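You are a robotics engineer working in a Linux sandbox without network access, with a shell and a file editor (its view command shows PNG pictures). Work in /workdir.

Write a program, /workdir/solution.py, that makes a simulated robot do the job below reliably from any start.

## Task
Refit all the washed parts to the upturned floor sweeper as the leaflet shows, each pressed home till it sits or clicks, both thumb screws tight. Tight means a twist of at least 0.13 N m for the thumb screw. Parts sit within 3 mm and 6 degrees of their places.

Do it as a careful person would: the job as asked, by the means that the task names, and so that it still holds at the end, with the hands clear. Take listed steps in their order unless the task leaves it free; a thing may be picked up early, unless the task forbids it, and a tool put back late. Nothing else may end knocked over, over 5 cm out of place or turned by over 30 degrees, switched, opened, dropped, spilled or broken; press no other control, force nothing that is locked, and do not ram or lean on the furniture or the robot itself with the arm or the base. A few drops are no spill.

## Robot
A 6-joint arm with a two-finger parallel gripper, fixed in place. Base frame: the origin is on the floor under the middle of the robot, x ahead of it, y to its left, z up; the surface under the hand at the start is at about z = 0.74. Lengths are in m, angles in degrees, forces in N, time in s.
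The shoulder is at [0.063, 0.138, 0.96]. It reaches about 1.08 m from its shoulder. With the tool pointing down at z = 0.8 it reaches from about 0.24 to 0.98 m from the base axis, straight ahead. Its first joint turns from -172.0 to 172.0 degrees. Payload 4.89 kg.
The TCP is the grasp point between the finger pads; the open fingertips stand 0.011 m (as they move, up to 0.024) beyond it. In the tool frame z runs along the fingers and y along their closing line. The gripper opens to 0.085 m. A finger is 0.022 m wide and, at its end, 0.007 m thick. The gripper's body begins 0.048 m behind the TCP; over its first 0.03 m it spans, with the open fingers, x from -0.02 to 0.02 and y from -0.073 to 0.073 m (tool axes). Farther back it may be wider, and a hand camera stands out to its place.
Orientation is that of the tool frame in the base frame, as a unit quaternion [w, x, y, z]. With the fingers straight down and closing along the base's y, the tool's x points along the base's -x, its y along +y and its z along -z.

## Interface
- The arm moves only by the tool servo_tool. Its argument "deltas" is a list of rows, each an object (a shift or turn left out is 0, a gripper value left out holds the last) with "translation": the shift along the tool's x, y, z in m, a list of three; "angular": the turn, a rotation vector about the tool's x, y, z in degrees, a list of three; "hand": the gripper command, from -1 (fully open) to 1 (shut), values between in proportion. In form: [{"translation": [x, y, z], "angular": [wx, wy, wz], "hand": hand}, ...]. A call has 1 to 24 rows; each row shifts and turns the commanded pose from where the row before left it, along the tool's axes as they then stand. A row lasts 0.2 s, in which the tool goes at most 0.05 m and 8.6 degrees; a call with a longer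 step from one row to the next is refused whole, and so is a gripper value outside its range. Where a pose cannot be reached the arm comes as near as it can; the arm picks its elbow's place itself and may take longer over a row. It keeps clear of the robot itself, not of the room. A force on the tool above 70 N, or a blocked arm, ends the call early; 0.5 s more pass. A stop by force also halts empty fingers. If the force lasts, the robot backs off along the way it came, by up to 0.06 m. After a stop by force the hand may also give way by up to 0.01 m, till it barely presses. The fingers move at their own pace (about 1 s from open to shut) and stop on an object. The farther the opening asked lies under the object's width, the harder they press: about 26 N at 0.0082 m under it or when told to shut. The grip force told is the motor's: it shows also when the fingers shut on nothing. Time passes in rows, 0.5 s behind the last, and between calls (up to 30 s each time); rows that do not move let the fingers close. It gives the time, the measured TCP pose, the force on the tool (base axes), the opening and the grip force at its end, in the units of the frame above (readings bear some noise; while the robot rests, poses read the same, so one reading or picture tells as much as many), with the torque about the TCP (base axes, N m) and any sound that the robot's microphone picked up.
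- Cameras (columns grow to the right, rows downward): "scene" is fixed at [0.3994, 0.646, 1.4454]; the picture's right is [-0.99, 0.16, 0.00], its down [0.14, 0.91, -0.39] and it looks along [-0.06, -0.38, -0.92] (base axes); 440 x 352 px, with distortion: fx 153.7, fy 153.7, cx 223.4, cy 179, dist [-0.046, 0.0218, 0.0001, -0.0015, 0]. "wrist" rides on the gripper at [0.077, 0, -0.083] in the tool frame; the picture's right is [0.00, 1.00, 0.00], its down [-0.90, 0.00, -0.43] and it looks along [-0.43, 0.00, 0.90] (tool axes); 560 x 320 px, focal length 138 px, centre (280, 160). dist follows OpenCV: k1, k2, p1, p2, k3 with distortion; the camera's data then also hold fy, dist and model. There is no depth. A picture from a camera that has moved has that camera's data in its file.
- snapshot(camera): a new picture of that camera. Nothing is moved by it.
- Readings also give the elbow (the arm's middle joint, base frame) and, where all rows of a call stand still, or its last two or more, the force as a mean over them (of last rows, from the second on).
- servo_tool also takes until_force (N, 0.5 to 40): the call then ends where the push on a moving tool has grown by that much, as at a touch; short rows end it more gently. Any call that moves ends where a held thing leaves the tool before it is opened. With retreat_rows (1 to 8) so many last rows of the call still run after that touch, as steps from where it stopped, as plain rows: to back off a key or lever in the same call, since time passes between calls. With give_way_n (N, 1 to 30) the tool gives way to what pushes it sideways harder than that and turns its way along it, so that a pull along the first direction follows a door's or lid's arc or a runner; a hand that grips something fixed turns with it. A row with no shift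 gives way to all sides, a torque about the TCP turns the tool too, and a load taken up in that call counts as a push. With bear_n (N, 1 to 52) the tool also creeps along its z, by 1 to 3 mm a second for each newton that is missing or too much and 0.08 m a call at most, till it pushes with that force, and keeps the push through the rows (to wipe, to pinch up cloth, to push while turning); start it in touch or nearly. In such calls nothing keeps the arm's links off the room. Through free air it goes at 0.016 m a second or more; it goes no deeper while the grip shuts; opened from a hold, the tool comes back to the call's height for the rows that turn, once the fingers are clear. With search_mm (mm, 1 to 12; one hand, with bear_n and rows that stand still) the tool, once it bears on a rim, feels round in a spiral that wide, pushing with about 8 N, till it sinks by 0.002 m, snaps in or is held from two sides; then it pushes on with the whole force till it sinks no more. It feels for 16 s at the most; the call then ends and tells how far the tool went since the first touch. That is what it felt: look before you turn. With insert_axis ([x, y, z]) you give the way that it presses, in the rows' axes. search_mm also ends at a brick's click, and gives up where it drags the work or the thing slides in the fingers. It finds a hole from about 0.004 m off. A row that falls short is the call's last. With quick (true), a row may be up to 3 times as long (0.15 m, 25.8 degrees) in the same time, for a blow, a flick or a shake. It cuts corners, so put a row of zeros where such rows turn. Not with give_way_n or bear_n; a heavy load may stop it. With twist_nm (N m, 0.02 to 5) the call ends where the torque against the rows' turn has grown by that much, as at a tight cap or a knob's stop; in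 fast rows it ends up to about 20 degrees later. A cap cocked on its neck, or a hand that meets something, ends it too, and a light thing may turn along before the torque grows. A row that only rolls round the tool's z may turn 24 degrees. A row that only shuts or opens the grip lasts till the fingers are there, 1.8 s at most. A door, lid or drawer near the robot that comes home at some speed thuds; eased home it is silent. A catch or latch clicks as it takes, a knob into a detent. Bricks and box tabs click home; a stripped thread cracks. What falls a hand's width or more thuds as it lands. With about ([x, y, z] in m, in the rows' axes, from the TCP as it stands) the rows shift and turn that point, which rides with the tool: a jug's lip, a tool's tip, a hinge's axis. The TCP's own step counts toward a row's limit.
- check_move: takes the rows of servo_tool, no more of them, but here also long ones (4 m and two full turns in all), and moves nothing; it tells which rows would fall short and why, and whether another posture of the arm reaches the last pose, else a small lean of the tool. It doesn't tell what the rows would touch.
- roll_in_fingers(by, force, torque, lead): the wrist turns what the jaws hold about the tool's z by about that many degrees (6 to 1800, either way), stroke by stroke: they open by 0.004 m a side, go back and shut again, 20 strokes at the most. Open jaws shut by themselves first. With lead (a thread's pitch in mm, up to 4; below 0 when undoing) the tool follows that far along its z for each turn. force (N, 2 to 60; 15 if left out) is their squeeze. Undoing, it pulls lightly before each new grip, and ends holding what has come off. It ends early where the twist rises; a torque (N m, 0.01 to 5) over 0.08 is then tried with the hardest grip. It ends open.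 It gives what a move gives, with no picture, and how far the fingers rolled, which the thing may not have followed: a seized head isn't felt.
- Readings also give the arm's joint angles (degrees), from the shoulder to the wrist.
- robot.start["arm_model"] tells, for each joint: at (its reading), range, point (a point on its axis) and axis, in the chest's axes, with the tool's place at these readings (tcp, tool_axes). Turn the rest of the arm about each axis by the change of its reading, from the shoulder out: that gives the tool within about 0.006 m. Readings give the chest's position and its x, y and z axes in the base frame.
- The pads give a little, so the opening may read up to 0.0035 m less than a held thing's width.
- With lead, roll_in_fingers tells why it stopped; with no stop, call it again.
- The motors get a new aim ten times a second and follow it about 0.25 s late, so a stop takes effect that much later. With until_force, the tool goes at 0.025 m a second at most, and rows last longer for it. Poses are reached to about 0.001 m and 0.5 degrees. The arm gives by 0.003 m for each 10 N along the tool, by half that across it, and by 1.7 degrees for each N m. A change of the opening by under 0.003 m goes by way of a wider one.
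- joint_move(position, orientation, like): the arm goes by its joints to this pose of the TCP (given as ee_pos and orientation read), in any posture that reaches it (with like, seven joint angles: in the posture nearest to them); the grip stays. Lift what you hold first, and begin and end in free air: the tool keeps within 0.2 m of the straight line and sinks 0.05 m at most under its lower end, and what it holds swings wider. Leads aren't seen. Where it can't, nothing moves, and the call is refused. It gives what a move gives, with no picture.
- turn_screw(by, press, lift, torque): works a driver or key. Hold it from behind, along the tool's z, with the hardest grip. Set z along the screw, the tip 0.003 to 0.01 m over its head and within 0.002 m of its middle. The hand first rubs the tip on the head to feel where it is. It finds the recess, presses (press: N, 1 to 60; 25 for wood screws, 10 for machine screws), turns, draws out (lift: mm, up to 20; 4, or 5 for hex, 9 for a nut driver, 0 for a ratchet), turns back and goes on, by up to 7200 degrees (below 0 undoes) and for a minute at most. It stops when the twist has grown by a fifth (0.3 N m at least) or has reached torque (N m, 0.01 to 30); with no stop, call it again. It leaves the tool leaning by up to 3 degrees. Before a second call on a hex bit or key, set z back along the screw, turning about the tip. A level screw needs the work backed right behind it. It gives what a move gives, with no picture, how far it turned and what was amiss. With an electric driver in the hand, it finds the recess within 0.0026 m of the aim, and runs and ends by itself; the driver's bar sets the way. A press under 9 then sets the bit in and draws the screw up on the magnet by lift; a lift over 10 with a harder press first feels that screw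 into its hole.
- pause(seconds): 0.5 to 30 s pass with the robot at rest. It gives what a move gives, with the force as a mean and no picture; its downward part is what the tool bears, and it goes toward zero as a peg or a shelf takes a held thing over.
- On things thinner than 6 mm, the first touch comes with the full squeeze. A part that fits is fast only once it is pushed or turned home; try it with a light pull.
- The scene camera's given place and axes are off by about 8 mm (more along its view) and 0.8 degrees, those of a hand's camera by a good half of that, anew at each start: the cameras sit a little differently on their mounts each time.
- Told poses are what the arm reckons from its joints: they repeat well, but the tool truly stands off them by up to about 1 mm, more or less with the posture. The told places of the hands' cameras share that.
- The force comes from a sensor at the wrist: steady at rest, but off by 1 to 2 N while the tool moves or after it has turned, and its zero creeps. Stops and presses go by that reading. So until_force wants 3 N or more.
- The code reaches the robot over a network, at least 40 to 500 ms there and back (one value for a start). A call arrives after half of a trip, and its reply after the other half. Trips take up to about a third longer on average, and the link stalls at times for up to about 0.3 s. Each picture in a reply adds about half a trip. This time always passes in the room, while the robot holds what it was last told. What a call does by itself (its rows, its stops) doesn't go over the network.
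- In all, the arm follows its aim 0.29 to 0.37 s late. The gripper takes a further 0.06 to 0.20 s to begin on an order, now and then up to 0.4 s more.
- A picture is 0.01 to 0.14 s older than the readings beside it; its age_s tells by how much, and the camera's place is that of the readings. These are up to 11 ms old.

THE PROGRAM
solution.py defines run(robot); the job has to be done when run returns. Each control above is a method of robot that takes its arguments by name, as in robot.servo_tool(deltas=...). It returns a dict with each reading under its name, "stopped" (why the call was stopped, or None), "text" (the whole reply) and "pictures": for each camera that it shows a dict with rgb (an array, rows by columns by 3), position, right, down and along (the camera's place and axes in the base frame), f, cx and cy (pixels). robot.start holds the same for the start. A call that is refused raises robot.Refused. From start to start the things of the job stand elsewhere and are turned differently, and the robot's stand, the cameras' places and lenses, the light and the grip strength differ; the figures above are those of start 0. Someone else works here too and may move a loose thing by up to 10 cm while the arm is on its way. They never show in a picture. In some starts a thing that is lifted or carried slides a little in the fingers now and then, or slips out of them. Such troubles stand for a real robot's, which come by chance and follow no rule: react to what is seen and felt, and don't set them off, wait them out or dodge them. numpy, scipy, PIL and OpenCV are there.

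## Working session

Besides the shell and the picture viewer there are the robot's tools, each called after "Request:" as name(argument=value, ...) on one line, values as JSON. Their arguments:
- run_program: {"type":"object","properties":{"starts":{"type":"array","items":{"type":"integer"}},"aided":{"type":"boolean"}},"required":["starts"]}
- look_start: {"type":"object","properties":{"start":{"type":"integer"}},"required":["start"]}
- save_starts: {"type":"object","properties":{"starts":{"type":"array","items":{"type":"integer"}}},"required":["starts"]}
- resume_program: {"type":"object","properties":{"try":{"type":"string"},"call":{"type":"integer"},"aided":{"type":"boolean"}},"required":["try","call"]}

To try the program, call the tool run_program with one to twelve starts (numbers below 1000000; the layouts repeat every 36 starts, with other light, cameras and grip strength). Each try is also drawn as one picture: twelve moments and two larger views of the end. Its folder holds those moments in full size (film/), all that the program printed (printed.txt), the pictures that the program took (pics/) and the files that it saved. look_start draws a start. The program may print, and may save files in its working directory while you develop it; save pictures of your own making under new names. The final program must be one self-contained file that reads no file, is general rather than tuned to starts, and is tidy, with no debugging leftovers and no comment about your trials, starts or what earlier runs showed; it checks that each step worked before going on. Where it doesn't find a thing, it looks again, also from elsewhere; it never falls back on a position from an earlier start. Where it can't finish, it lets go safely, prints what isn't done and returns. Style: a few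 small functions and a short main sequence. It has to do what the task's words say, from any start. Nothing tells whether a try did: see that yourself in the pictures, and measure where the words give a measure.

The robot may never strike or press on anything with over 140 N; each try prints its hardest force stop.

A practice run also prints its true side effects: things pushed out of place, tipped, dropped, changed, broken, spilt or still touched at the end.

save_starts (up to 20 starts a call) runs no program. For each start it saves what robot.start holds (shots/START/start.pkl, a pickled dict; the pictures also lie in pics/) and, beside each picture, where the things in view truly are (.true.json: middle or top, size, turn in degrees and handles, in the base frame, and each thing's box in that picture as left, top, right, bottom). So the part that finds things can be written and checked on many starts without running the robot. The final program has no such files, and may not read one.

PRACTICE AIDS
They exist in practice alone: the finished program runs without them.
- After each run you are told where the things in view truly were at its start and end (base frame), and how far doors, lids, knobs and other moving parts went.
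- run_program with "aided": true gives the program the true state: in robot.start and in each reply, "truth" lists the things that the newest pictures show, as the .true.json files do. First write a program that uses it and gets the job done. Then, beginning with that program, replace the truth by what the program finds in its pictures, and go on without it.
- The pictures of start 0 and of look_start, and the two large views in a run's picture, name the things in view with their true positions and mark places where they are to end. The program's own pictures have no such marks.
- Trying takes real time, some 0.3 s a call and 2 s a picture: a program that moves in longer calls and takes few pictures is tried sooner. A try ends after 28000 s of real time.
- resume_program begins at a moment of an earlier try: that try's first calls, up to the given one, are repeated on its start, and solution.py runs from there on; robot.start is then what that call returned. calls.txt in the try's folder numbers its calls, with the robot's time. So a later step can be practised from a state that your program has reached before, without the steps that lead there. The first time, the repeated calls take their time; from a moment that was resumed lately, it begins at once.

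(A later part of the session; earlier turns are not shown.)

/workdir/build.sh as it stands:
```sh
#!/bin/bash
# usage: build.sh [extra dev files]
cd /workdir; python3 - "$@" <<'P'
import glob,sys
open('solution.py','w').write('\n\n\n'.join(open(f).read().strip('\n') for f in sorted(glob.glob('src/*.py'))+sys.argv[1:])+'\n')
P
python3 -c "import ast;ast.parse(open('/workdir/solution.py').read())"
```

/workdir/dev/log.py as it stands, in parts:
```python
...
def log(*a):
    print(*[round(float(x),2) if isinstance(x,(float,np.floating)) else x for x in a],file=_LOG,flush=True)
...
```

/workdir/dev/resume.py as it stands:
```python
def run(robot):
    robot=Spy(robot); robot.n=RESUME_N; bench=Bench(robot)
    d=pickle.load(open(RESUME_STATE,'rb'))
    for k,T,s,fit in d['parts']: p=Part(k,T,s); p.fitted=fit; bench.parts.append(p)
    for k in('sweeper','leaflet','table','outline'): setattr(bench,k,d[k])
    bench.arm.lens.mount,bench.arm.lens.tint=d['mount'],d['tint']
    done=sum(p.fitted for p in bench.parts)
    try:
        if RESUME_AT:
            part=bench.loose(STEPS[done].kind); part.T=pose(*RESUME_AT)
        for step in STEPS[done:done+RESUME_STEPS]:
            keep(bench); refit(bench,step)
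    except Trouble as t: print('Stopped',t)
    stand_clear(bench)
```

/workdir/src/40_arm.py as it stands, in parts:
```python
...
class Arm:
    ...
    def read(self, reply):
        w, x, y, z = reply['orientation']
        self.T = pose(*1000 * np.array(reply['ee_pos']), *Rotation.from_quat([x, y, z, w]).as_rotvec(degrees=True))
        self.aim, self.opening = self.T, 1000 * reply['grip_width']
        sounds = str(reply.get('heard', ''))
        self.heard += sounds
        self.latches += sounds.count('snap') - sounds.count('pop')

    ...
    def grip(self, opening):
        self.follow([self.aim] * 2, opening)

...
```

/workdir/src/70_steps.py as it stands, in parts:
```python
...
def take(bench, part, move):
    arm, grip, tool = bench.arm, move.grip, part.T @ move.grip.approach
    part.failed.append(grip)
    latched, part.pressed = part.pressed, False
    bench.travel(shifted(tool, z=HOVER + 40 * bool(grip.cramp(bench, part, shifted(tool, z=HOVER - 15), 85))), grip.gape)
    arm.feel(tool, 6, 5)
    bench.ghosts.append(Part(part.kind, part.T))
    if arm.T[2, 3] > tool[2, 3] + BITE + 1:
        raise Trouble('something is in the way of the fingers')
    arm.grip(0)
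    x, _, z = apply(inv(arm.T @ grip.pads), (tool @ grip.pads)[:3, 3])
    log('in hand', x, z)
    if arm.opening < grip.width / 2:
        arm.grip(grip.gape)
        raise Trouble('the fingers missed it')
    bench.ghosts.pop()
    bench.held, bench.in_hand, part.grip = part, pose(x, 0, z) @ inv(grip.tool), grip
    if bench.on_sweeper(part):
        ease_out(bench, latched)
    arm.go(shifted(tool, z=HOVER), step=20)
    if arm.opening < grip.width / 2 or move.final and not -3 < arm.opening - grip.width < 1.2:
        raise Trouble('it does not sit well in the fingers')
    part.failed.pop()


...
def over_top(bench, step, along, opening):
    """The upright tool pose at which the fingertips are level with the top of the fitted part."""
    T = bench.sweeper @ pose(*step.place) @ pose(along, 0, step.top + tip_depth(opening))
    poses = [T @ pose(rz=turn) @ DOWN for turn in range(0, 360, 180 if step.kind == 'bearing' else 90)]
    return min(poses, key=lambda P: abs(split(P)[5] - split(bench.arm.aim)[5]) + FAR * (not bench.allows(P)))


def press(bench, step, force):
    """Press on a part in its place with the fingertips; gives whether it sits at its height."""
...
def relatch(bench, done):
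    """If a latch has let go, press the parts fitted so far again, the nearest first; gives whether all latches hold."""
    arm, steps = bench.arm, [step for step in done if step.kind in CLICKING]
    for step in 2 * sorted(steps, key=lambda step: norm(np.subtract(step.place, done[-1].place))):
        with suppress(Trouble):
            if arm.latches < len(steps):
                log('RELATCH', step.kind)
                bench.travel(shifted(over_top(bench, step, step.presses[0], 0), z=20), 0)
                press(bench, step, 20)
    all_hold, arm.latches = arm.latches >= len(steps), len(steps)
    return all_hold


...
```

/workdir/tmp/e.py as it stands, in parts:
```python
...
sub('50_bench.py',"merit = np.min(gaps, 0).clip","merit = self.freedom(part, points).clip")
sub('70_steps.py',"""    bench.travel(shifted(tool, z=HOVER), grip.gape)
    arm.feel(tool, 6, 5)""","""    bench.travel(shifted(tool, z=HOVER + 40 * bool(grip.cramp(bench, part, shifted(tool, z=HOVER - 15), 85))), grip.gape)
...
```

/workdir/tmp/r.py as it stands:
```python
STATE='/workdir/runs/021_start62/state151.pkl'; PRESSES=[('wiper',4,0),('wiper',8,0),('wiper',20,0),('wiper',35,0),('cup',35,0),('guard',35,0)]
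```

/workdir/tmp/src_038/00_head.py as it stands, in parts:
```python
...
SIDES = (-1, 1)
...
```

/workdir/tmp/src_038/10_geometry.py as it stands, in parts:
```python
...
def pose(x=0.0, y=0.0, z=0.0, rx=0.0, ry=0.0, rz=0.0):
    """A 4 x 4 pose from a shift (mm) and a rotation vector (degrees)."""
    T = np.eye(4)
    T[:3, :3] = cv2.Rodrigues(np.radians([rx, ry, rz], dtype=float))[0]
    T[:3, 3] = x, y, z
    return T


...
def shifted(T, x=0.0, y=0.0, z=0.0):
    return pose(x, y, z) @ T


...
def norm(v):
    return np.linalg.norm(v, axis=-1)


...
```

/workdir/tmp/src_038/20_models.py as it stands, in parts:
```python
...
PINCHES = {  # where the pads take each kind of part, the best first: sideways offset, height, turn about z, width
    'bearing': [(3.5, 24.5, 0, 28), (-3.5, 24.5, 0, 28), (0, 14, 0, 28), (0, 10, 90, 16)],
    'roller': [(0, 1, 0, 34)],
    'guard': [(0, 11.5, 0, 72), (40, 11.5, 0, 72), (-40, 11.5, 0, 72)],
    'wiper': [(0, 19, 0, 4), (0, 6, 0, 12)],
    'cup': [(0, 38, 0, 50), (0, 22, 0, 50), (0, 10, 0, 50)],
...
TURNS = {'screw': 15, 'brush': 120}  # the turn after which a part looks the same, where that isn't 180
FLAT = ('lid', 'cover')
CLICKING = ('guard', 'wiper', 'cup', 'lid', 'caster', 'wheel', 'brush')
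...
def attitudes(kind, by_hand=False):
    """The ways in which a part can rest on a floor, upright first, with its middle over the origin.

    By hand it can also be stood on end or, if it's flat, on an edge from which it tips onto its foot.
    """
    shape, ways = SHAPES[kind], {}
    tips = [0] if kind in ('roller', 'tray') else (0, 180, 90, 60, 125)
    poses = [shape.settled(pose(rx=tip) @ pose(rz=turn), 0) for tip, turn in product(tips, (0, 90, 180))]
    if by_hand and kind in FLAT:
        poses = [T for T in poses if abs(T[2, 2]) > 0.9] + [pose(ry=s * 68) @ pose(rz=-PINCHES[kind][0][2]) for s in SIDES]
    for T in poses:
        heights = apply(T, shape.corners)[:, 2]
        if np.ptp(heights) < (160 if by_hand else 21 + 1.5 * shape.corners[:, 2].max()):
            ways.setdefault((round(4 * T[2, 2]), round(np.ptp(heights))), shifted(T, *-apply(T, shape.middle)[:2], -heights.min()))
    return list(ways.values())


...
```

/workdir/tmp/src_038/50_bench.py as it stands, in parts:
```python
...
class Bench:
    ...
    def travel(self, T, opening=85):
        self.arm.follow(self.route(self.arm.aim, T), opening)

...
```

```bash
cd /workdir && grep -h "^proud" runs/038_*/log.txt | awk '{print $(NF-1),$NF,($(NF-2) ~ /snap|pop/ ? $(NF-2) : "")}' | sort | uniq -c; grep -c "pop" runs/038_*/log.txt | tr '\n' ' '; grep -B14 -A6 "'heard': '.*pop" runs/038_start105/log.txt | cut -c1-260; grep RELATCH runs/038*/log.txt | tr '\n' ' '
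```

```text
     11 battery 10 
     24 bearing 10 
     22 brush 10 snap
     11 caster 10 snap
     11 cover 10 
     11 cup 10 snap
      1 cup 20 popsnappop
      1 cup 20 popsnappopsnap
     22 filter 10 
     11 guard 10 snap
      2 guard 20 popsnappopsnap
      1 lid 10 popsnap
     10 lid 10 snap
      1 lid 20 popsnap
      1 lid 20 popsnappopsnap
     12 roller 10 
     22 screw 10 
     22 wheel 10 snap
     11 wiper 10 snap
      2 wiper 20 popsnappopsnap
runs/038_start102/log.txt:0 runs/038_start103/log.txt:0 runs/038_start104/log.txt:0 runs/038_start105/log.txt:11 runs/038_start106/log.txt:0 runs/038_start107/log.txt:0 runs/038_start108/log.txt:0 runs/038_start109/log.txt:0 runs/038_start110/log.txt:0 runs/038_start111/log.txt:0 runs/038_start112/log.txt:0 runs/038_start113/log.txt:0 grip lid 0.19 True [  0.    -0.    25.88   0.    -0.   180.  ] [  0. 102.   8.   0.   0. 180.]
  #255 servo 5  p [770.9 249.9 820.2] F [-4.7 -3.5  4.6] w 60.3 g 0.0  
  #256 servo 12 {'until_force': 6} p [770.7 250.  765.1] F [-0.8  0.3  0.4] w 60.3 g 0.0  
  #257 servo 2  p [770.9 249.9 765.6] F [-0.2  0.6 -0.1] w 49.9 g 38.3  
in hand -0.1 -0.28
  #258 servo 4  p [770.2 249.7 820.5] F [-0.6  1.  -0.4] w 49.9 g 37.5  
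  #259 servo 20  p [442.7 512.9 853.7] F [ 1.   1.3 -1.1] w 49.9 g 37.9  
  #260 snap t=743
hand [0.08 0.13 0.46 0.33 0.2  0.45 0.34]
slid [ 0.26  0.37 -0.   -0.   -0.    0.16] 
track 0.62 [-0.41 -0.81  0.01 -0.   -0.   -0.31]
  #261 servo 2  p [442.3 511.2 843.5] F [ 0.6  1.5 -1.4] w 49.9 g 37.3  
  #262 servo 5 {'until_force': 5} p [443.5 512.1 836.9] F [0.2 0.2 1.5] w 49.9 g 37.9  
end 1.4 off [-0.3   0.9  -1.68 -0.02 -0.    0.16]
  #263 servo 2  p [442.6 511.8 836. ] F [ 0.1 -0.2 -0.5] w 53.9 g 0.1  {'heard': 'pop'}
  #264 servo 3  p [442.5 511.5 881.5] F [ 0.2  0.1 -0.4] w 53.9 g 0.2  
  #265 servo 2  p [442.5 511.5 881.5] F [-0.2 -0.6 -0.2] w 0.0 g 28.2  
  #266 servo 2  p [442.4 511.7 857.6] F [ 0.  -0.7 -0.2] w 0.0 g 27.6  
  #267 servo 13 {'until_force': 10} p [443.1 512.1 848.4] F [0.  0.2 1.3] w 0.0 g 29.2 STOP11 
  #268 servo 2  p [442.6 511.6 857.3] F [ 0.  -0.6 -0.9] w 0.0 g 28.2  {'heard': 'snap'}
proud [1.39] popsnap lid 10
RELATCH lid
  #269 servo 2  p [442.4 511.8 866.6] F [ 0.   0.2 -0.3] w 0.0 g 28.0  
  #270 servo 2  p [442.4 511.8 866.5] F [-0.3  0.  -0.6] w 0.0 g 28.5  
  #271 servo 2  p [442.6 511.7 858.1] F [ 0.1  0.7 -0.2] w 0.0 g 28.1  
  #272 servo 15 {'until_force': 20} p [442.5 511.7 848.2] F [-0.6 -0.9  0.7] w 0.0 g 29.0 STOP14 
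  #273 servo 2  p [442.3 511.6 857.1] F [-0.2 -0.5 -0.2] w 0.0 g 27.9  
proud [1.19] popsnap lid 20
RELATCH cup
  #274 servo 2  p [442.7 511.9 848.2] F [-1.8 -1.9  9.8] w 0.0 g 29.0  
  #275 servo 2  p [442.7 511.9 848.2] F [-1.7 -2.2 10.5] w 0.0 g 29.4  
  #276 servo 2  p [442.  511.5 854.9] F [ 0.2 -1.2 -0.3] w 0.0 g 27.9  
  #277 servo 24 {'until_force': 20} p [441.9 511.2 848.2] F [-0.1 -0.6  1.3] w 0.0 g 29.0 STOP10 
  #278 servo 2 {'bear_n': 20, 'search_mm': 4.0} p [441.4 511.2 848. ] F [ 2.3 -2.1  7.3] w 0.0 g 29.4  {'the tool went since the first touch': [-0.0005, 0.0, -0.0001], 'heard': 'pop'}
  #279 servo 2  p [441.4 511.3 854.3] F [0.  0.9 0.3] w 0.0 g 27.8  
proud [24.29] popsnappop cup 20
RELATCH wiper
  #280 servo 5  p [414.9 483.5 862.4] F [0.4 0.3 0.5] w 0.0 g 27.2  
  #281 servo 2  p [414.9 483.6 862.3] F [0.5 0.6 0. ] w 0.0 g 27.8  
  #282 servo 2  p [415.6 482.8 855.9] F [ 0.1 -0.2  0.3] w 0.0 g 28.1  
runs/038_start105/log.txt:RELATCH lid runs/038_start105/log.txt:RELATCH cup runs/038_start105/log.txt:RELATCH wiper runs/038_start105/log.txt:RELATCH guard runs/038_start105/log.txt:RELATCH lid runs/038_start105/log.txt:RELATCH cup runs/038_start105/log.txt:RELATCH wiper runs/038_start105/log.txt:RELATCH guard 
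```

```bash
cd /workdir && awk '/===== guard/{p=1} p' runs/038_start113/log.txt | grep -v "snap t=" | grep -v "^  #.*servo [0-9]*  p.* w 8[45]" | cut -c1-200 | head -70
```

```text
===== guard [612.82  44.03 740.    -0.    -0.   133.16]
recheck guard 1.36 [-0.11  1.04 -0.    0.   -0.   -0.2 ] TRUE [ 0.7 -0.4 13. ] yaw 0.0 tilt 0 foot -62
grip guard 0.09 True [  0.    -0.    21.97   0.    -0.   180.  ] [  0.  16.  -8.   0.  -0. 180.]
  #97 servo 5  p [613.4  44.  817.1] F [ 0.2 -0.2  0. ] w 82.1 g 0.2  
  #98 servo 13 {'until_force': 6} p [612.6  43.3 763.3] F [-1.  0.  4.] w 82.5 g 1.4  
  #99 servo 2  p [612.6  42.3 767.4] F [-3.3 -2.3 14. ] w 42.5 g 23.2  
in hand 1.13 5.42
  #100 servo 4  p [611.5  43.6 790. ] F [-0.7  0.6 -0.7] w 21.8 g 33.5 STOP4: the held thing left the tool 
TROUBLE it slipped out of the fingers
  #101 servo 6  p [611.7  43.5 815.3] F [ 0.   0.4 -0.8] w 21.8 g 33.3  
grip guard 107.96 False [  0.    -0.    21.97   0.    -0.   180.  ] [616.87  57.42 740.     0.     0.   135.  ]
  #102 servo 9  p [617.7  56.6 793.1] F [-0.4  0.1 -0.5] w 21.8 g 33.2  
  #103 servo 12 {'until_force': 4} p [617.7  56.4 786. ] F [-0.2  0.7  1.2] w 21.8 g 33.8 STOP5 
  #104 servo 2  p [617.8  56.5 785.7] F [ 0.2  0.1 -0.1] w 82.1 g 0.1  
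  #105 servo 3  p [617.5  56.6 840.5] F [ 0.2  0.6 -0.4] w 82.1 g 0.0  
recheck guard 1.24 [-95.12  18.25   0.    -0.    -0.   -13.78] TRUE [ 2.2  1.2 13. ] yaw -0.0 tilt 180 foot -62
===== guard [671.2  -23.29 740.     0.    -0.   121.05]
recheck guard 0.93 [   1.37    0.36   26.      0.51 -180.     -0.  ] TRUE [-0.9  0.9 13. ] yaw -0.4 tilt 180 foot -62
grip guard 564.49 False [   0.      0.      1.03 -180.      0.      0.  ] [ 687.51  -13.36  766.    127.28 -127.28   -0.  ]
  #124 servo 24  p [670.8 -22.6 846.3] F [-0.2  0.   0.2] w 82.1 g 0.0  
  #125 servo 4  p [670.2 -22.3 819.8] F [-0.7 -0.1  0.3] w 82.1 g 0.1  
  #126 servo 12 {'until_force': 6} p [669.7 -21.5 764.7] F [ 0.1 -0.1  0. ] w 82.1 g 0.0  
  #127 servo 2  p [670.  -22.  764.8] F [-0.1  0.1 -0.1] w 72.2 g 34.2  
in hand -0.35 -0.17
  #128 servo 4  p [669.8 -22.  819.8] F [ 0.1 -0.1 -1. ] w 72.2 g 34.5  
  #129 servo 13  p [687.6 -13.5 789.6] F [-1.7 -1.  -0.1] w 72.2 g 34.1  
  #130 servo 12 {'until_force': 4} p [687.6 -13.6 765. ] F [-0.1  0.1  0.2] w 72.2 g 34.2 STOP11 
  #131 servo 2  p [687.6 -13.7 765. ] F [-0.2 -0.2  0. ] w 82.5 g 0.1  
  #132 servo 3  p [687.5 -13.6 820.3] F [-0.1 -0.2 -0.8] w 82.9 g 0.0  
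===== guard [ 687.63  -13.96  766.   -127.1   127.46   -0.  ]
recheck guard 0.89 [-0.6  -0.91 -0.   -0.   -0.    0.3 ] TRUE [-0.4  0.5 13. ] yaw 0.5 tilt 180 foot -62
grip guard 764.32 False [   0.      0.      1.03 -180.      0.      0.  ] [ 687.51  -13.36  766.    127.28 -127.28   -0.  ]
  #145 servo 5  p [688.2 -13.2 819.8] F [ 0.4 -0.2  0. ] w 82.5 g 0.1  
  #146 servo 12 {'until_force': 6} p [688.3 -13.5 765.7] F [0.2 0.1 0.1] w 82.5 g 0.0  
  #147 servo 2  p [688.4 -13.5 765.9] F [-0.4  0.3  2.7] w 72.2 g 34.2  
in hand 0.14 0.93
  #148 servo 4  p [688.6 -13.4 819.8] F [ 0.1  0.1 -0.7] w 72.2 g 34.4  
  #149 servo 9  p [687.8 -13.4 790.9] F [ 0.   0.  -0.2] w 72.2 g 34.2  
  #150 servo 12 {'until_force': 4} p [686.9 -13.1 765.8] F [-0.1  0.2  0.2] w 72.2 g 34.2 STOP11 
  #151 servo 2  p [686.9 -13.1 765.8] F [-0.3  0.3  0.1] w 82.9 g 0.1  
  #152 servo 3  p [687.  -13.1 821. ] F [-0.2 -0.1 -0.7] w 82.9 g 0.0  
===== guard [ 686.9   -12.96  766.   -126.92  127.64   -0.  ]
recheck guard 0.91 [ 0.02 -0.67  0.   -0.   -0.    0.08] TRUE [-1.   0.6 13. ] yaw 0.4 tilt 180 foot -62
grip guard 877.16 False [   0.      0.      1.03 -180.      0.      0.  ] [ 687.51  -13.36  766.    127.28 -127.28   -0.  ]
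  #165 servo 5  p [687.4 -12.5 820.2] F [ 0.   0.1 -0.3] w 82.5 g 0.0  
  #166 servo 13 {'until_force': 6} p [687.3 -12.9 764.2] F [ 0.1 -0.5  0. ] w 82.5 g 0.1  
  #167 servo 2  p [687.4 -13.  764.5] F [-0.1 -0.4 -0.1] w 72.2 g 34.7  
in hand 0.07 -0.47
  #168 servo 4  p [687.8 -12.8 820.1] F [-0.1 -0.6 -0.9] w 72.2 g 34.1  
  #169 servo 9  p [687.1 -13.8 789. ] F [ 0.  -0.1 -0.5] w 72.2 g 34.6  
  #170 servo 12 {'until_force': 4} p [687.1 -14.1 764.6] F [-0.3 -0.3  0.2] w 72.2 g 34.1 STOP11 
  #171 servo 2  p [687.1 -14.1 764.6] F [ 0.  -0.1  0.3] w 82.5 g 0.1  
  #172 servo 3  p [687.2 -14.  819.7] F [ 0.1 -0.1 -0.5] w 82.5 g 0.0  
===== guard [ 687.11  -14.06  766.    127.46 -127.1     0.  ]
recheck guard 0.88 [-0.09 -0.99  0.   -0.   -0.    0.05] TRUE [-1.   0.1 13. ] yaw -0.1 tilt 180 foot -62
grip guard 977.16 False [   0.      0.      1.03 -180.      0.      0.  ] [ 687.51  -13.36  766.    127.28 -127.28   -0.  ]
  #185 servo 5  p [688.2 -13.3 819.3] F [-0.3 -0.2  0.4] w 82.5 g 0.1  
  #186 servo 12 {'until_force': 6} p [688.4 -13.6 764.8] F [0.3 0.  0. ] w 82.5 g 0.1  
  #187 servo 2  p [688.5 -13.6 765.2] F [-0.3 -0.3  2.4] w 72.2 g 34.0  
in hand -0.33 0.23
  #188 servo 4  p [687.9 -13.3 819.4] F [-0.2  0.2 -0.7] w 72.2 g 34.0  
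  #189 servo 9  p [687.5 -13.5 789.6] F [0.4 0.3 0. ] w 72.2 g 34.5  
  #190 servo 12 {'until_force': 4} p [686.9 -13.3 765.2] F [-0.5 -0.4  0.3] w 72.2 g 34.7 STOP11 
  #191 servo 2  p [686.9 -13.3 765.2] F [-0.2 -0.2  0. ] w 82.9 g 0.0  
  #192 servo 3  p [687.4 -13.3 820.4] F [-0.4 -0.4 -0.5] w 82.9 g 0.2  
===== guard [ 686.9   -13.65  766.    127.1  -127.46    0.  ]
recheck guard 0.88 [ 0.06 -0.88  0.   -0.   -0.   -0.23] TRUE [-0.7  0.8 13. ] yaw -0.1 tilt 180 foot -62
grip guard 1077.16 False [   0.      0.      1.03 -180.      0.      0.  ] [ 687.51  -13.36  766.    127.28 -127.28   -0.  ]
  #205 servo 5  p [687.6 -14.  819.7] F [-0.3  0.  -0.1] w 82.5 g 0.1  
  #206 servo 12 {'until_force': 6} p [687.9 -13.9 764.8] F [ 0.  -0.3  0. ] w 82.5 g 0.1  
```

```bash
cd /workdir && cat dev/t_right.py; grep -n "PINCHES" src/*.py dev/*.py | cut -c1-170
```

```text
from dev.lib import *
b=bench_at('runs/017_start1',45); all_parts=list(b.parts); rng=np.random.default_rng(int(sys.argv[2]))
tl=lambda T:round(np.degrees(np.arccos(T[2,2].clip(-1,1))))
for k in (sys.argv[3:] or [k for k in SHAPES if k not in('tray','roller')])[int(sys.argv[1])::2]:
    me=[p for p in all_parts if p.kind==k][0]; T0=me.T
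    for A in attitudes(k)[1:]:
        me.T=T0; spot=b.free_spots(me)[1]; me.T=pose(*spot[:2],740,rz=rng.uniform(0,360))@A; me.moves=0; out=[]; t=time.time()
        for i in range(5):
            try: m=choose(b,me,[s for s in STEPS if s.kind==k][0])
            except Trouble as e: out.append(str(e)); break
            if m.final: out.append(f'final {m.cost:.0f}'); break
            ta=me.T@m.grip.approach; tb=shifted(m.goal@m.grip.tool,z=3)
            out.append(f'>{tl(m.goal)}/h{np.ptp(apply(m.goal,me.shape.corners)[:,2]):.0f} ({m.cost:.0f} w{m.grip.width:.0f} l{lean_of(ta):.0f},{lean_of(tb):.0f} cr{m.grip.cramp(b,me,ta,m.grip.gape):.0f},{m.grip.cramp(b,me,tb,m.grip.gape):.0f})')
            me.T=me.shape.settled(m.goal,740); me.moves+=1
        print(k,f'{tl(A)}/h{np.ptp(apply(A,me.shape.corners)[:,2]):.0f}',*out,f'{time.time()-t:.0f}s',flush=True)
    me.T=T0
src/20_models.py:49:PINCHES = {  # where the pads take each kind of part, the best first: sideways offset, height, turn about z, width
src/20_models.py:97:        poses = [T for T in poses if abs(T[2, 2]) > 0.9] + [pose(ry=s * 68) @ pose(rz=-PINCHES[kind][0][2]) for s in SIDES]
src/60_handle.py:42:    pinches = [(pose(rz=turn) @ pose(offset, 0, height), width) for offset, height, turn, width in PINCHES[kind]]
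src/60_handle.py:76:    level = any(abs((T @ pose(rz=pinch[2]))[2, 1]) < 0.4 for pinch in PINCHES[kind])
```

```bash
cd /workdir && python3 - <<'P'
from dev.sub import *
s=open('src/20_models.py').read()
a=s.index('PINCHES = {'); b=s.index('TURNS = ')
s=s[:a]+'''PINCHES = {  # where the pads take each kind of part, the best first: a turn about z, then x, y and z, and the width along y
    'bearing': [(0, 3.5, 0, 24.5, 28), (0, -3.5, 0, 24.5, 28), (0, 0, 0, 14, 28), (90, 0, 0, 10, 16)],
    'roller': [(0, 0, 0, 1, 34)],
    'guard': [(0, x, 0, 11.5, 72) for x in (0, 40, -40)] + [(90, x, y, 6, 27) for x in (-8, 8) for y in (-82.5, 82.5)],
    'wiper': [(0, 0, 0, 19, 4), (0, 0, 0, 6, 12)],
    'cup': [(0, 0, 0, z, 50) for z in (38, 22, 10)],
    'battery': [(turn, 0, 0, z, width) for z in (30, 18) for turn, width in ((0, 37), (90, 68))],
    'filter': [(90, 0, 0, 28, 12), (0, 0, 0, 28, 18)] + [
        (turn, x, 0, 12, width) for x in (0, -17, 17) for turn, width in ((0, 42), (90, 48.6))],
    'lid': [(0, 0, 0, 10, 50), (0, 0, 0, 0.5, 50)],
    'cover': [(0, 0, 0, 8, 45), (90, 0, 0, 11.5, 76), (0, 0, 0, 2.5, 45)],
    'screw': [(turn + 7.5, 0, 0, 26.5, 24) for turn in range(0, 180, 15)],
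    'caster': [(90, 0, 0, 20, 30), (0, 0, 0, 20, 30)],
    'wheel': [(90, 0, 0, 25, 31), (0, 0, 0, 24, 75)],
    'brush': [(turn, 7.7, 0, 9, 23.5) for turn in (30, 150, 270)],
}
'''+s[b:]
open('src/20_models.py','w').write(s)
sub('20_models.py',"FLAT = ('lid', 'cover')","FLAT = {'lid': 68, 'cover': 68, 'guard': 76}  # stood on an edge at this angle, a flat part tips onto its foot")
sub('20_models.py',"[pose(ry=s * 68) @ pose(rz=-PINCHES[kind][0][2]) for s in SIDES]","[pose(ry=s * FLAT[kind]) @ pose(rz=-PINCHES[kind][-1][0]) for s in SIDES]")
sub('20_models.py',"or, if it's flat, on an edge from which it tips onto its foot.","or, if it's flat, on an edge.")
sub('60_handle.py',"[(pose(rz=turn) @ pose(offset, 0, height), width) for offset, height, turn, width in PINCHES[kind]]","[(pose(rz=turn) @ pose(*at), width) for turn, *at, width in PINCHES[kind]]")
sub('60_handle.py',"pose(rz=pinch[2])","pose(rz=pinch[0])")
sub('70_steps.py',"""    if arm.opening < grip.width / 2:
        arm.grip(grip.gape)""","""    if arm.opening < grip.width / 2 or move.final and abs(arm.opening - grip.width) > 6:
        arm.grip(grip.gape)""")
sub('70_steps.py',"""    for step in 2 * sorted(steps, key=lambda step: norm(np.subtract(step.place, done[-1].place))):
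        with suppress(Trouble):
            if arm.latches < len(steps):
                log('RELATCH', step.kind)
                bench.travel(shifted(over_top(bench, step, step.presses[0], 0), z=20), 0)
                press(bench, step, 20)
""","""    bare = [step for step in steps if step.kind != 'cup' or all(other.kind != 'lid' for other in steps)]
    for force, step in product((10, 18), sorted(bare, key=lambda step: norm(np.subtract(step.place, done[-1].place)))):
        with suppress(Trouble):
            if arm.latches < len(steps):
                log('RELATCH', step.kind)
                bench.travel(shifted(over_top(bench, step, step.presses[0], 0), z=20), 0)
                press(bench, step, force)
""")
P
time ./two dev/t_right.py 1
```

```text
bearing 180/h28 >90/h28 (356 w16 l50,40 cr0,0) >0/h28 (196 w16 l50,40 cr0,0) final 0 16s
bearing 90/h28 >0/h28 (196 w16 l40,50 cr0,0) final 0 7s
bearing 90/h16 >0/h28 (227 w28 l30,60 cr0,0) final 0 4s
wiper 180/h26 >97/h118 (354 w12 l50,33 cr0,0) >0/h26 (223 w12 l37,60 cr0,0) final 0 12s
wiper 103/h14 >97/h118 (478 w26 l40,49 cr81,0) >0/h26 (211 w12 l47,50 cr0,0) final 0 41s
battery 180/h37 >90/h37 (351 w68 l40,50 cr0,0) >0/h37 (191 w68 l40,50 cr0,0) final 0 16s
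battery 90/h37 >0/h37 (191 w68 l40,50 cr0,0) final 0 7s
battery 90/h68 >90/h68 (261 w37 l0,0 cr0,0) >0/h37 (194 w37 l50,40 cr0,0) final 0 11s
lid 180/h13 >180/h13 (440 w50 l0,0 cr0,0) >68/h105 (398 w50 l60,52 cr1,0) final 0 26s
screw 180/h32 >90/h24 (426 w24 l60,30 cr55,0) final 136 241s
screw 90/h24 >0/h32 (195 w24 l40,50 cr0,0) final 0 8s
screw 65/h26 final 85 5s
wheel 173/h62 >90/h75 (361 w31 l23,60 cr0,0) >0/h58 (192 w31 l40,50 cr0,0) final 0 10s
wheel 90/h75 >0/h58 (192 w31 l40,50 cr0,0) final 0 4s
wheel 90/h31 >90/h31 (261 w75 l0,0 cr0,0) >0/h58 (191 w75 l40,50 cr0,0) final 0 10s
wheel 132/h76 >90/h75 (357 w31 l18,60 cr0,0) >0/h58 (192 w31 l40,50 cr0,0) final 0 10s
guard 180/h26 >76/h71 (414 w27 l50,54 cr0,0) final 0 14s
cup 180/h44 >90/h110 (365 w50 l50,40 cr0,0) >0/h44 (218 w50 l60,30 cr0,0) final 0 9s
cup 90/h50 >90/h110 (378 w44 l30,60 cr0,0) >0/h44 (231 w50 l40,50 cr0,0) final 0 8s
filter 180/h35 >90/h42 (353 w49 l40,50 cr0,0) >0/h35 (193 w49 l40,50 cr0,0) final 0 17s
filter 90/h42 >90/h42 (263 w49 l0,0 cr0,0) >0/h35 (195 w49 l40,50 cr0,0) final 0 17s
filter 90/h49 >0/h35 (204 w42 l30,60 cr0,0) final 0 10s
filter 127/h45 >90/h42 (299 w49 l7,30 cr0,0) >0/h35 (193 w49 l40,50 cr0,0) final 0 13s
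filter 139/h46 >90/h49 (311 w42 l19,30 cr0,0) >0/h35 (193 w42 l50,40 cr0,0) final 0 29s
cover 180/h15 >180/h15 (552 w45 l0,0 cr0,0) >68/h139 (519 w45 l50,62 cr120,0) final 0 102s
caster 112/h37 >112/h37 (268 w30 l2,2 cr0,0) >0/h42 (195 w30 l40,50 cr0,0) final 0 15s
caster 90/h30 >0/h42 (195 w30 l40,50 cr0,0) final 0 9s
brush 180/h22 >66/h50 (570 w24 l60,54 cr0,166) final 81 76s
brush 66/h50 >0/h22 (188 w24 l16,50 cr0,3) final 0 10s
real	7m11.107s
user	11m27.140s
sys	0m0.908s
```

```bash
cd /workdir && ls runs/038_start113/state*; echo "QUICK=False; DROP=0.0; RESUME_STATE='/workdir/runs/038_start113/state092.pkl'; RESUME_N=132; RESUME_AT=(687.63,-13.96,766.,-127.1,127.46,0); RESUME_STEPS=1" > tmp/r.py; bash build.sh dev/log.py dev/resume.py tmp/r.py
```

```text
runs/038_start113/state036.pkl
runs/038_start113/state055.pkl
runs/038_start113/state073.pkl
runs/038_start113/state092.pkl
```

Request:
resume_program(try="038_start113", call=132, aided=true)

```text
start 113: the program ran to its end; ended at 1613 s after 329 calls; force stops 0; side effects: none; picture: runs/039_start113/film.png
truly, at the start (base frame, m): floor sweeper body middle [0.44, 0.401, 0.776], turned -45.0 degrees; roller bearing middle [0.325, 0.8, 0.754], turned 34.0 degrees; roller bearing middle [0.417, 0.698, 0.754], turned -178.0 degrees; brush roller middle [0.123, 0.789, 0.757], turned -28.0 degrees; battery pack middle [0.36, 0.892, 0.758], turned 144.0 degrees; battery cover middle [0.248, 0.592, 0.747], turned -48.0 degrees; pleated filter middle [0.525, 0.158, 0.757], turned -44.0 degrees; pleated filter middle [0.402, 0.78, 0.757], turned 178.0 degrees; wheel unit middle [0.733, 0.216, 0.769], turned -116.0 degrees; corner brush middle [0.277, 0.683, 0.751], turned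 -62.0 degrees; thumb screw middle [0.203, 0.435, 0.756], turned -91.0 degrees; wheel unit middle [0.676, 0.322, 0.769], turned -61.0 degrees; corner brush middle [0.774, 0.291, 0.751], turned -79.0 degrees; thumb screw middle [0.178, 0.523, 0.76], turned -140.0 degrees; roller guard middle [0.612, 0.044, 0.753], turned 133.0 degrees; wiper strip middle [0.573, 0.212, 0.753], turned -50.0 degrees
truly, at the end (base frame, m): floor sweeper body middle [0.446, 0.395, 0.776], turned -47.0 degrees; roller bearing middle [0.511, 0.348, 0.786], turned 133.0 degrees; brush roller middle [0.456, 0.405, 0.79], turned 133.0 degrees; battery pack middle [0.36, 0.892, 0.758], turned 144.0 degrees; battery cover middle [0.248, 0.592, 0.747], turned -48.0 degrees; pleated filter middle [0.525, 0.158, 0.757], turned -44.0 degrees; pleated filter middle [0.402, 0.78, 0.757], turned 178.0 degrees; wheel unit middle [0.733, 0.217, 0.769], turned -115.0 degrees; corner brush middle [0.277, 0.683, 0.751], turned -62.0 degrees; thumb screw middle [0.203, 0.435, 0.756], turned -91.0 degrees; wheel unit middle [0.676, 0.322, 0.769], turned -61.0 degrees; corner brush middle [0.774, 0.291, 0.751], turned -79.0 degrees; thumb screw middle [0.178, 0.523, 0.76], turned -140.0 degrees; roller guard middle [0.845, 0.17, 0.753], turned -156.0 degrees; wiper strip middle [0.573, 0.212, 0.753], turned -50.0 degrees; front caster middle [0.223, 0.799, 0.761], turned 34.0 degrees
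guard: it slipped out of the fingers
guard: it would not go in
guard: it slipped out of the fingers
Stopped the guard could not be fitted
```

```bash
cd /workdir; grep -v "snap t=" runs/039_start113/log.txt | grep -v "^  #.*servo [0-9]*  p.* w 8[45]" | cut -c1-190 | head -90; grep "snap t=" runs/039_start113/log.txt | tail -1
```

```text
===== guard [ 687.63  -13.96  766.    127.1  -127.46   -0.  ]
recheck guard 0.74 [-1.24 -0.54  0.    0.   -0.    0.18] TRUE [ 0.3  0.2 13. ] yaw 0.3 tilt 180 foot -62
grip guard 414.36 False [ 82.5    2.52 -10.66 -97.52  97.52  45.48] [687.51 -21.22 773.     0.   110.82 141.84]
  #137 servo 24  p [685.3 -94.6 830.9] F [ 5.7  3.7 -0.3] w 37.7 g 0.0  
  #138 servo 12 {'until_force': 6} p [685.3 -95.  776.5] F [0.2 0.6 0. ] w 37.7 g 0.0  
  #139 servo 2  p [685.3 -95.  776.6] F [-0.1  0.3  0. ] w 26.6 g 35.0  
in hand 0.07 -0.16
  #140 servo 4  p [685.3 -94.9 831.5] F [ 0.2  0.1 -1. ] w 26.6 g 34.7  
  #141 servo 24  p [615.3 -39.8 862.9] F [-4.5 -4.2 -1.6] w 26.6 g 35.0  
  #142 servo 8  p [605.2 -32.1 797.8] F [-5.2 -4.5 -0.9] w 26.6 g 35.2  
  #143 servo 12 {'until_force': 4} p [605.1 -32.  772. ] F [ 0.1 -0.2  0.8] w 26.6 g 34.6 STOP12 
  #144 servo 2  p [605.1 -32.  772. ] F [0.1 0.2 0. ] w 36.6 g 0.0  
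  #145 servo 3  p [604.9 -31.9 826.9] F [-0.5  0.2 -0.6] w 36.6 g 0.1  
===== guard [ 687.62  -13.32  740.      0.      0.   -179.95]
recheck guard 0.92 [   1.56  -60.5    26.     -0.97 -180.     -0.  ] TRUE [-0.  -0.8 13. ] yaw 0.6 tilt 180 foot -62
grip guard 418.46 False [-82.5    2.52 -10.66 -97.52  97.52  45.48] [857.39 148.32 773.     0.   110.82 141.84]
  #158 servo 24  p [603.7  45.3 831.9] F [10.1  6.7 -1. ] w 37.4 g 0.0  
  #159 servo 13 {'until_force': 6} p [603.6  46.1 776.6] F [0.3 0.  0.1] w 37.4 g 0.2  
  #160 servo 2  p [603.6  46.  776.6] F [0.3 0.1 0.2] w 26.6 g 34.5  
in hand 0.25 -0.43
  #161 servo 4  p [603.1  46.  832. ] F [-0.2 -0.3 -1.2] w 26.6 g 34.3  
  #162 servo 24  p [806.5 100.7 863.4] F [-5.1 -4.5 -0.4] w 0.0 g 25.4 STOP21: the held thing left the tool 
TROUBLE it slipped out of the fingers
  #163 servo 6  p [805.5 100.5 888.1] F [-5.9 -4.3 -0.3] w 0.0 g 25.3  
recheck lid 1.16 [-0.76 -0.22  0.    0.   -0.    0.38] TRUE [0.6 0.3 6. ] yaw 0.4 tilt 0 foot -62
recheck guard 0.7 [-37.55 -28.59  15.01 -17.43 173.29 -38.9 ] TRUE [0.4 0.1 6.6] yaw -0.3 tilt 158 foot -71
===== guard [790.24 106.65 750.99  19.51  19.71  84.63]
recheck guard 0.58 [ 0.65 -0.68 -0.12 -2.63 -0.55 -0.06] TRUE [-0.2  0.5  6.8] yaw -0.1 tilt 158 foot -71
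grip guard 151.36 True [  0.    -0.    21.97   0.    -0.   180.  ] [  0.  16.  -8.   0.  -0. 180.]
  #184 servo 20  p [799.  107.2 826.1] F [-10.8  -6.8   2.5] w 82.1 g 0.1  
  #185 servo 13 {'until_force': 6} p [799.6 106.3 771. ] F [0.2 0.5 0.2] w 82.1 g 0.0  
  #186 servo 2  p [799.7 106.3 771.3] F [0.  0.3 0.2] w 72.2 g 33.9  
in hand 0.52 0.58
  #187 servo 4  p [799.6 106.2 826.1] F [ 0.1  0.1 -0.5] w 72.2 g 34.5  
  #188 servo 22  p [450.8 410.1 838.8] F [ 2.7  2.1 -0.7] w 72.2 g 34.4  
hand [0.06 0.21 0.2  0.1  0.08 0.34 0.27]
slid [-0.58 -0.01 -2.08  0.   -0.   -0.02] TRUE [-0.2 -0.1  8.8] yaw -0.1 tilt 178 foot 6
track 0.87 [ 0.07 -0.11 -0.    0.   -0.    0.05]
  #190 servo 2  p [451.1 409.7 830.4] F [ 2.4  2.3 -0.7] w 72.2 g 34.5  
  #191 servo 7 {'until_force': 5} p [451.8 410.7 829.2] F [-0.1 -0.3  0.4] w 72.2 g 34.2 STOP4 
  #192 servo 7 {'until_force': 8} p [451.5 410.7 829.1] F [0.2 0.4 0.2] w 72.2 g 33.8 STOP4 
end 2.26 off [ -0.32  -0.05 -12.85  -0.03  -0.36  -0.04]
  #193 servo 2 {'bear_n': 9, 'search_mm': 2.5, 'insert_axis': [0.01, -0.0, 1.0]} p [450.9 410.6 828.8] F [ 0.9 -6.2  7. ] w 72.2 g 34.1  {'the tool went since the first touch': [-0.0005, 0.0
off [  0.04  -0.55 -12.55   0.21  -0.08   0.47]
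  #194 servo 2  p [450.4 412.1 840.4] F [ 0.2  0.2 -0.9] w 72.2 g 34.0  
  #195 servo 2  p [451.1 411.  836.8] F [-0.1  0.1 -0.2] w 72.2 g 34.3  
hand [0.07 0.13 0.16 0.12 0.07 0.25 0.21]
slid [-0.01 -0.06 -2.81 -0.    0.   -0.12] TRUE [ 0.2 -0.5  9.5] yaw 0.2 tilt 178 foot 5
track 0.81 [ 1.63 -0.36 -0.    0.   -0.   -0.74]
  #197 servo 2  p [453.  409.4 830.1] F [-0.2  0.5 -0.4] w 72.2 g 34.2  
  #198 servo 8 {'until_force': 5} p [453.  409.4 829.1] F [ 0.1 -0.2  0.4] w 72.2 g 34.4 STOP4 
  #199 servo 7 {'until_force': 8} p [453.  409.4 829.1] F [0.  0.2 1. ] w 72.2 g 34.7 STOP4 
end 2.26 off [  0.12   0.48 -12.85  -0.2   -0.16  -0.06]
  #200 servo 2 {'bear_n': 9, 'search_mm': 4, 'insert_axis': [0.0, -0.0, 1.0]} p [453.3 408.3 828.7] F [-3.8  4.6  9.4] w 72.2 g 34.5  {'the tool went since the first touch': [0.0004, -0.0011
off [ -0.88  -0.08 -12.45  -0.22   0.09  -0.78]
  #201 servo 2  p [453.8 406.1 840. ] F [ 0.2 -0.1 -0.9] w 72.2 g 34.2  
  #202 servo 2  p [453.1 408.4 836.6] F [ 0.1 -0.3 -0.5] w 72.2 g 34.4  
hand [0.05 0.08 0.15 0.08 0.06 0.33 0.33]
slid [-0.39  0.08 -2.87  0.   -0.    0.04] TRUE [ 0.4 -0.5  9.8] yaw 0.1 tilt 179 foot 5
track 0.84 [ 0.54  0.   -0.    0.    0.   -0.29]
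  #204 servo 2  p [453.1 408.3 830.2] F [-0.2 -0.1 -0.6] w 72.2 g 34.1  
  #205 servo 8 {'until_force': 5} p [453.1 408.5 828.8] F [-0.2  0.   0.4] w 72.2 g 34.6 STOP3 
  #206 servo 7 {'until_force': 8} p [453.5 408.7 828.8] F [0.1 0.  1. ] w 72.2 g 34.3 STOP4 
end 2.26 off [ -0.5    0.21 -12.56   0.25   0.02   0.36]
  #207 servo 2 {'bear_n': 9, 'search_mm': 6, 'insert_axis': [-0.0, 0.0, 1.0]} p [456.4 403.1 828.5] F [-1.4  7.4  6.3] w 72.2 g 34.3  {'the tool went since the first touch': [0.0031, -0.005,
off [ -6.53  -1.61 -12.25  -0.17   0.2   -0.15]
  #208 servo 2  p [456.6 400.4 840.4] F [ 0.4  0.2 -0.2] w 72.2 g 34.8  
TROUBLE it would not go in
  #209 servo 6  p [456.8 400.7 864.8] F [ 0.2  0.1 -0.7] w 72.2 g 34.2  
grip guard 315.94 False [  0.    -0.    21.97   0.    -0.   180.  ] [150.83 722.56 740.     0.     0.   180.  ]
  #210 servo 21  p [151.4 721.6 785.9] F [ 3.1  1.5 -0.7] w 72.2 g 34.5  
  #211 servo 12 {'until_force': 4} p [151.3 721.8 768.9] F [-0.3  0.   0.9] w 72.2 g 34.3 STOP9 
  #212 servo 2  p [151.2 721.7 768.8] F [-0.2  0.1  0.2] w 82.1 g 0.0  
  #213 servo 3  p [151.2 721.7 823.9] F [-0.2  0.1 -0.6] w 82.1 g 0.1  
recheck guard 1.23 [  -1.69    0.61   26.      0.5  -180.     -0.  ] TRUE [-1.4 -0.9 13. ] yaw -0.3 tilt 180 foot -62
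recheck caster 1.39 [ 0.66 -0.51 -0.   -0.    0.    1.93] TRUE [-0.8  1.  21. ] yaw -1.2 tilt 0 foot -62
===== guard [152.44 721.13 766.   180.     0.5    0.  ]
recheck guard 0.99 [-0.58 -0.2   0.    0.    0.    0.46] TRUE [-0.9 -0.7 13. ] yaw 0.1 tilt 180 foot -62
grip guard 669.24 False [   0.      0.      1.03 -180.      0.      0.  ] [857.39 156.18 766.   166.3   68.88   0.  ]
  #234 servo 13 {'until_force': 6} p [151.7 721.5 764.8] F [-0.1  0.2 -0.1] w 84.7 g 0.1  
  #235 servo 2  p [151.7 721.5 765.3] F [ 0.2  0.  -0.3] w 72.2 g 34.7  
in hand -0.12 0.34
  #236 servo 4  p [152.  721.6 820.3] F [ 0.3 -0.2 -1.1] w 72.2 g 35.0  
  #237 servo 24  p [628.8 336.5 854.8] F [ 1.9  0.9 -0.8] w 72.2 g 34.3  
  #238 servo 15  p [856.9 154.5 789. ] F [ 3.2  1.4 -0.4] w 72.2 g 35.2  
  #239 servo 12 {'until_force': 4} p [857.  154.8 766.1] F [0.1 0.2 0.2] w 72.2 g 34.4 STOP11 
  #240 servo 2  p [856.3 154.7 766.1] F [-0.1  0.  -0.5] w 82.9 g 0.1  
  #241 servo 3  p [856.7 154.6 821.1] F [-0.3  0.1 -0.6] w 82.9 g 0.0  
===== guard [ 857.05  154.92  766.   -166.22  -69.08   -0.  ]
recheck guard 0.95 [-1.57  0.68  0.    0.    0.    0.21] TRUE [ 0.2 -0.8 13. ] yaw 0.1 tilt 180 foot -62
  #450 snap t=1349
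```

```bash
cd /workdir && grep -v "^  #\|=====" runs/039_start113/log.txt | cut -c1-150 | tail -n +32
```

```text
recheck guard 0.99 [-0.58 -0.2   0.    0.    0.    0.46] TRUE [-0.9 -0.7 13. ] yaw 0.1 tilt 180 foot -62
grip guard 669.24 False [   0.      0.      1.03 -180.      0.      0.  ] [857.39 156.18 766.   166.3   68.88   0.  ]
in hand -0.12 0.34
recheck guard 0.95 [-1.57  0.68  0.    0.    0.    0.21] TRUE [ 0.2 -0.8 13. ] yaw 0.1 tilt 180 foot -62
grip guard 414.37 False [ 82.5   -2.52 -10.66  97.52  97.52 -45.48] [857.39 148.32 773.   -76.     0.    -0.  ]
in hand 0.56 -0.0
recheck guard 0.81 [  17.21   28.86   26.   -177.83   27.89   -0.  ] TRUE [-0.6  0.3 13. ] yaw 0.6 tilt 180 foot -62
grip guard 414.77 False [ 82.5    2.52 -10.66 -97.52  97.52  45.48] [857.39 148.32 773.     0.   110.82 141.84]
in hand 0.66 0.58
recheck guard 0.82 [  7.67 -11.26  26.   -31.73 177.18   0.  ] TRUE [-0.1 -0.5 13. ] yaw -0.3 tilt 180 foot -62
grip guard 414.45 False [ 82.5   -2.52 -10.66  97.52  97.52 -45.48] [857.39 148.32 773.   -76.     0.    -0.  ]
in hand -0.18 -0.61
recheck guard 0.84 [  17.89   27.35   26.   -178.45   23.59   -0.  ] TRUE [-1.5 -0.2 13. ] yaw -0.4 tilt 180 foot -62
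grip guard 414.75 False [ 82.5    2.52 -10.66 -97.52  97.52  45.48] [857.39 148.32 773.     0.   110.82 141.84]
in hand 0.72 0.23
recheck guard 0.92 [ -20.01  -43.53   26.     22.8  -178.55    0.  ] TRUE [-0.1 -0.4 13. ] yaw -0.4 tilt 180 foot -62
grip guard 415.72 False [-82.5    2.52 -10.66 -97.52  97.52  45.48] [857.39 148.32 773.     0.   110.82 141.84]
in hand 0.65 0.51
TROUBLE it slipped out of the fingers
recheck guard 1.13 [-27.15 -14.34   0.    -0.    -0.   -13.93] TRUE [-1.1 -0.4 13. ] yaw 0.6 tilt 180 foot -62
recheck guard 0.87 [-0.18 -0.27  0.    0.    0.    0.08] TRUE [-0.9 -0.1 13. ] yaw 0.6 tilt 180 foot -62
grip guard 414.42 False [ 82.5    2.52 -10.66 -97.52  97.52  45.48] [857.39 148.32 773.     0.   110.82 141.84]
in hand 0.75 0.71
recheck guard 0.86 [  8.08 -10.67  26.   176.46  35.52  -0.  ] TRUE [ 0.6  0.6 13. ] yaw 0.0 tilt 180 foot -62
grip guard 414.44 False [-82.5    2.52 -10.66 -97.52  97.52  45.48] [857.39 148.32 773.     0.   110.82 141.84]
in hand -0.1 0.23
recheck guard 0.83 [-16.41 -25.99  26.   177.33 -30.91  -0.  ] TRUE [ 0.6 -0.  13. ] yaw -0.1 tilt 180 foot -62
grip guard 414.73 False [-82.5   -2.52 -10.66  97.52  97.52 -45.48] [857.39 148.32 773.   -76.     0.    -0.  ]
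in hand -0.72 -0.32
recheck guard 0.81 [  -8.45   13.47   26.     31.78 -177.17    0.  ] TRUE [ 0.6  0.8 13. ] yaw 0.5 tilt 180 foot -62
grip guard 414.48 False [-82.5    2.52 -10.66 -97.52  97.52  45.48] [857.39 148.32 773.     0.   110.82 141.84]
in hand 0.6 0.25
recheck guard 0.87 [ -11.13  -22.     26.    -21.81 -178.67    0.  ] TRUE [-0.2 -0.9 13. ] yaw -0.4 tilt 180 foot -62
grip guard 414.61 False [ 82.5    2.52 -10.66 -97.52  97.52  45.48] [857.39 148.32 773.     0.   110.82 141.84]
in hand 0.05 0.09
```

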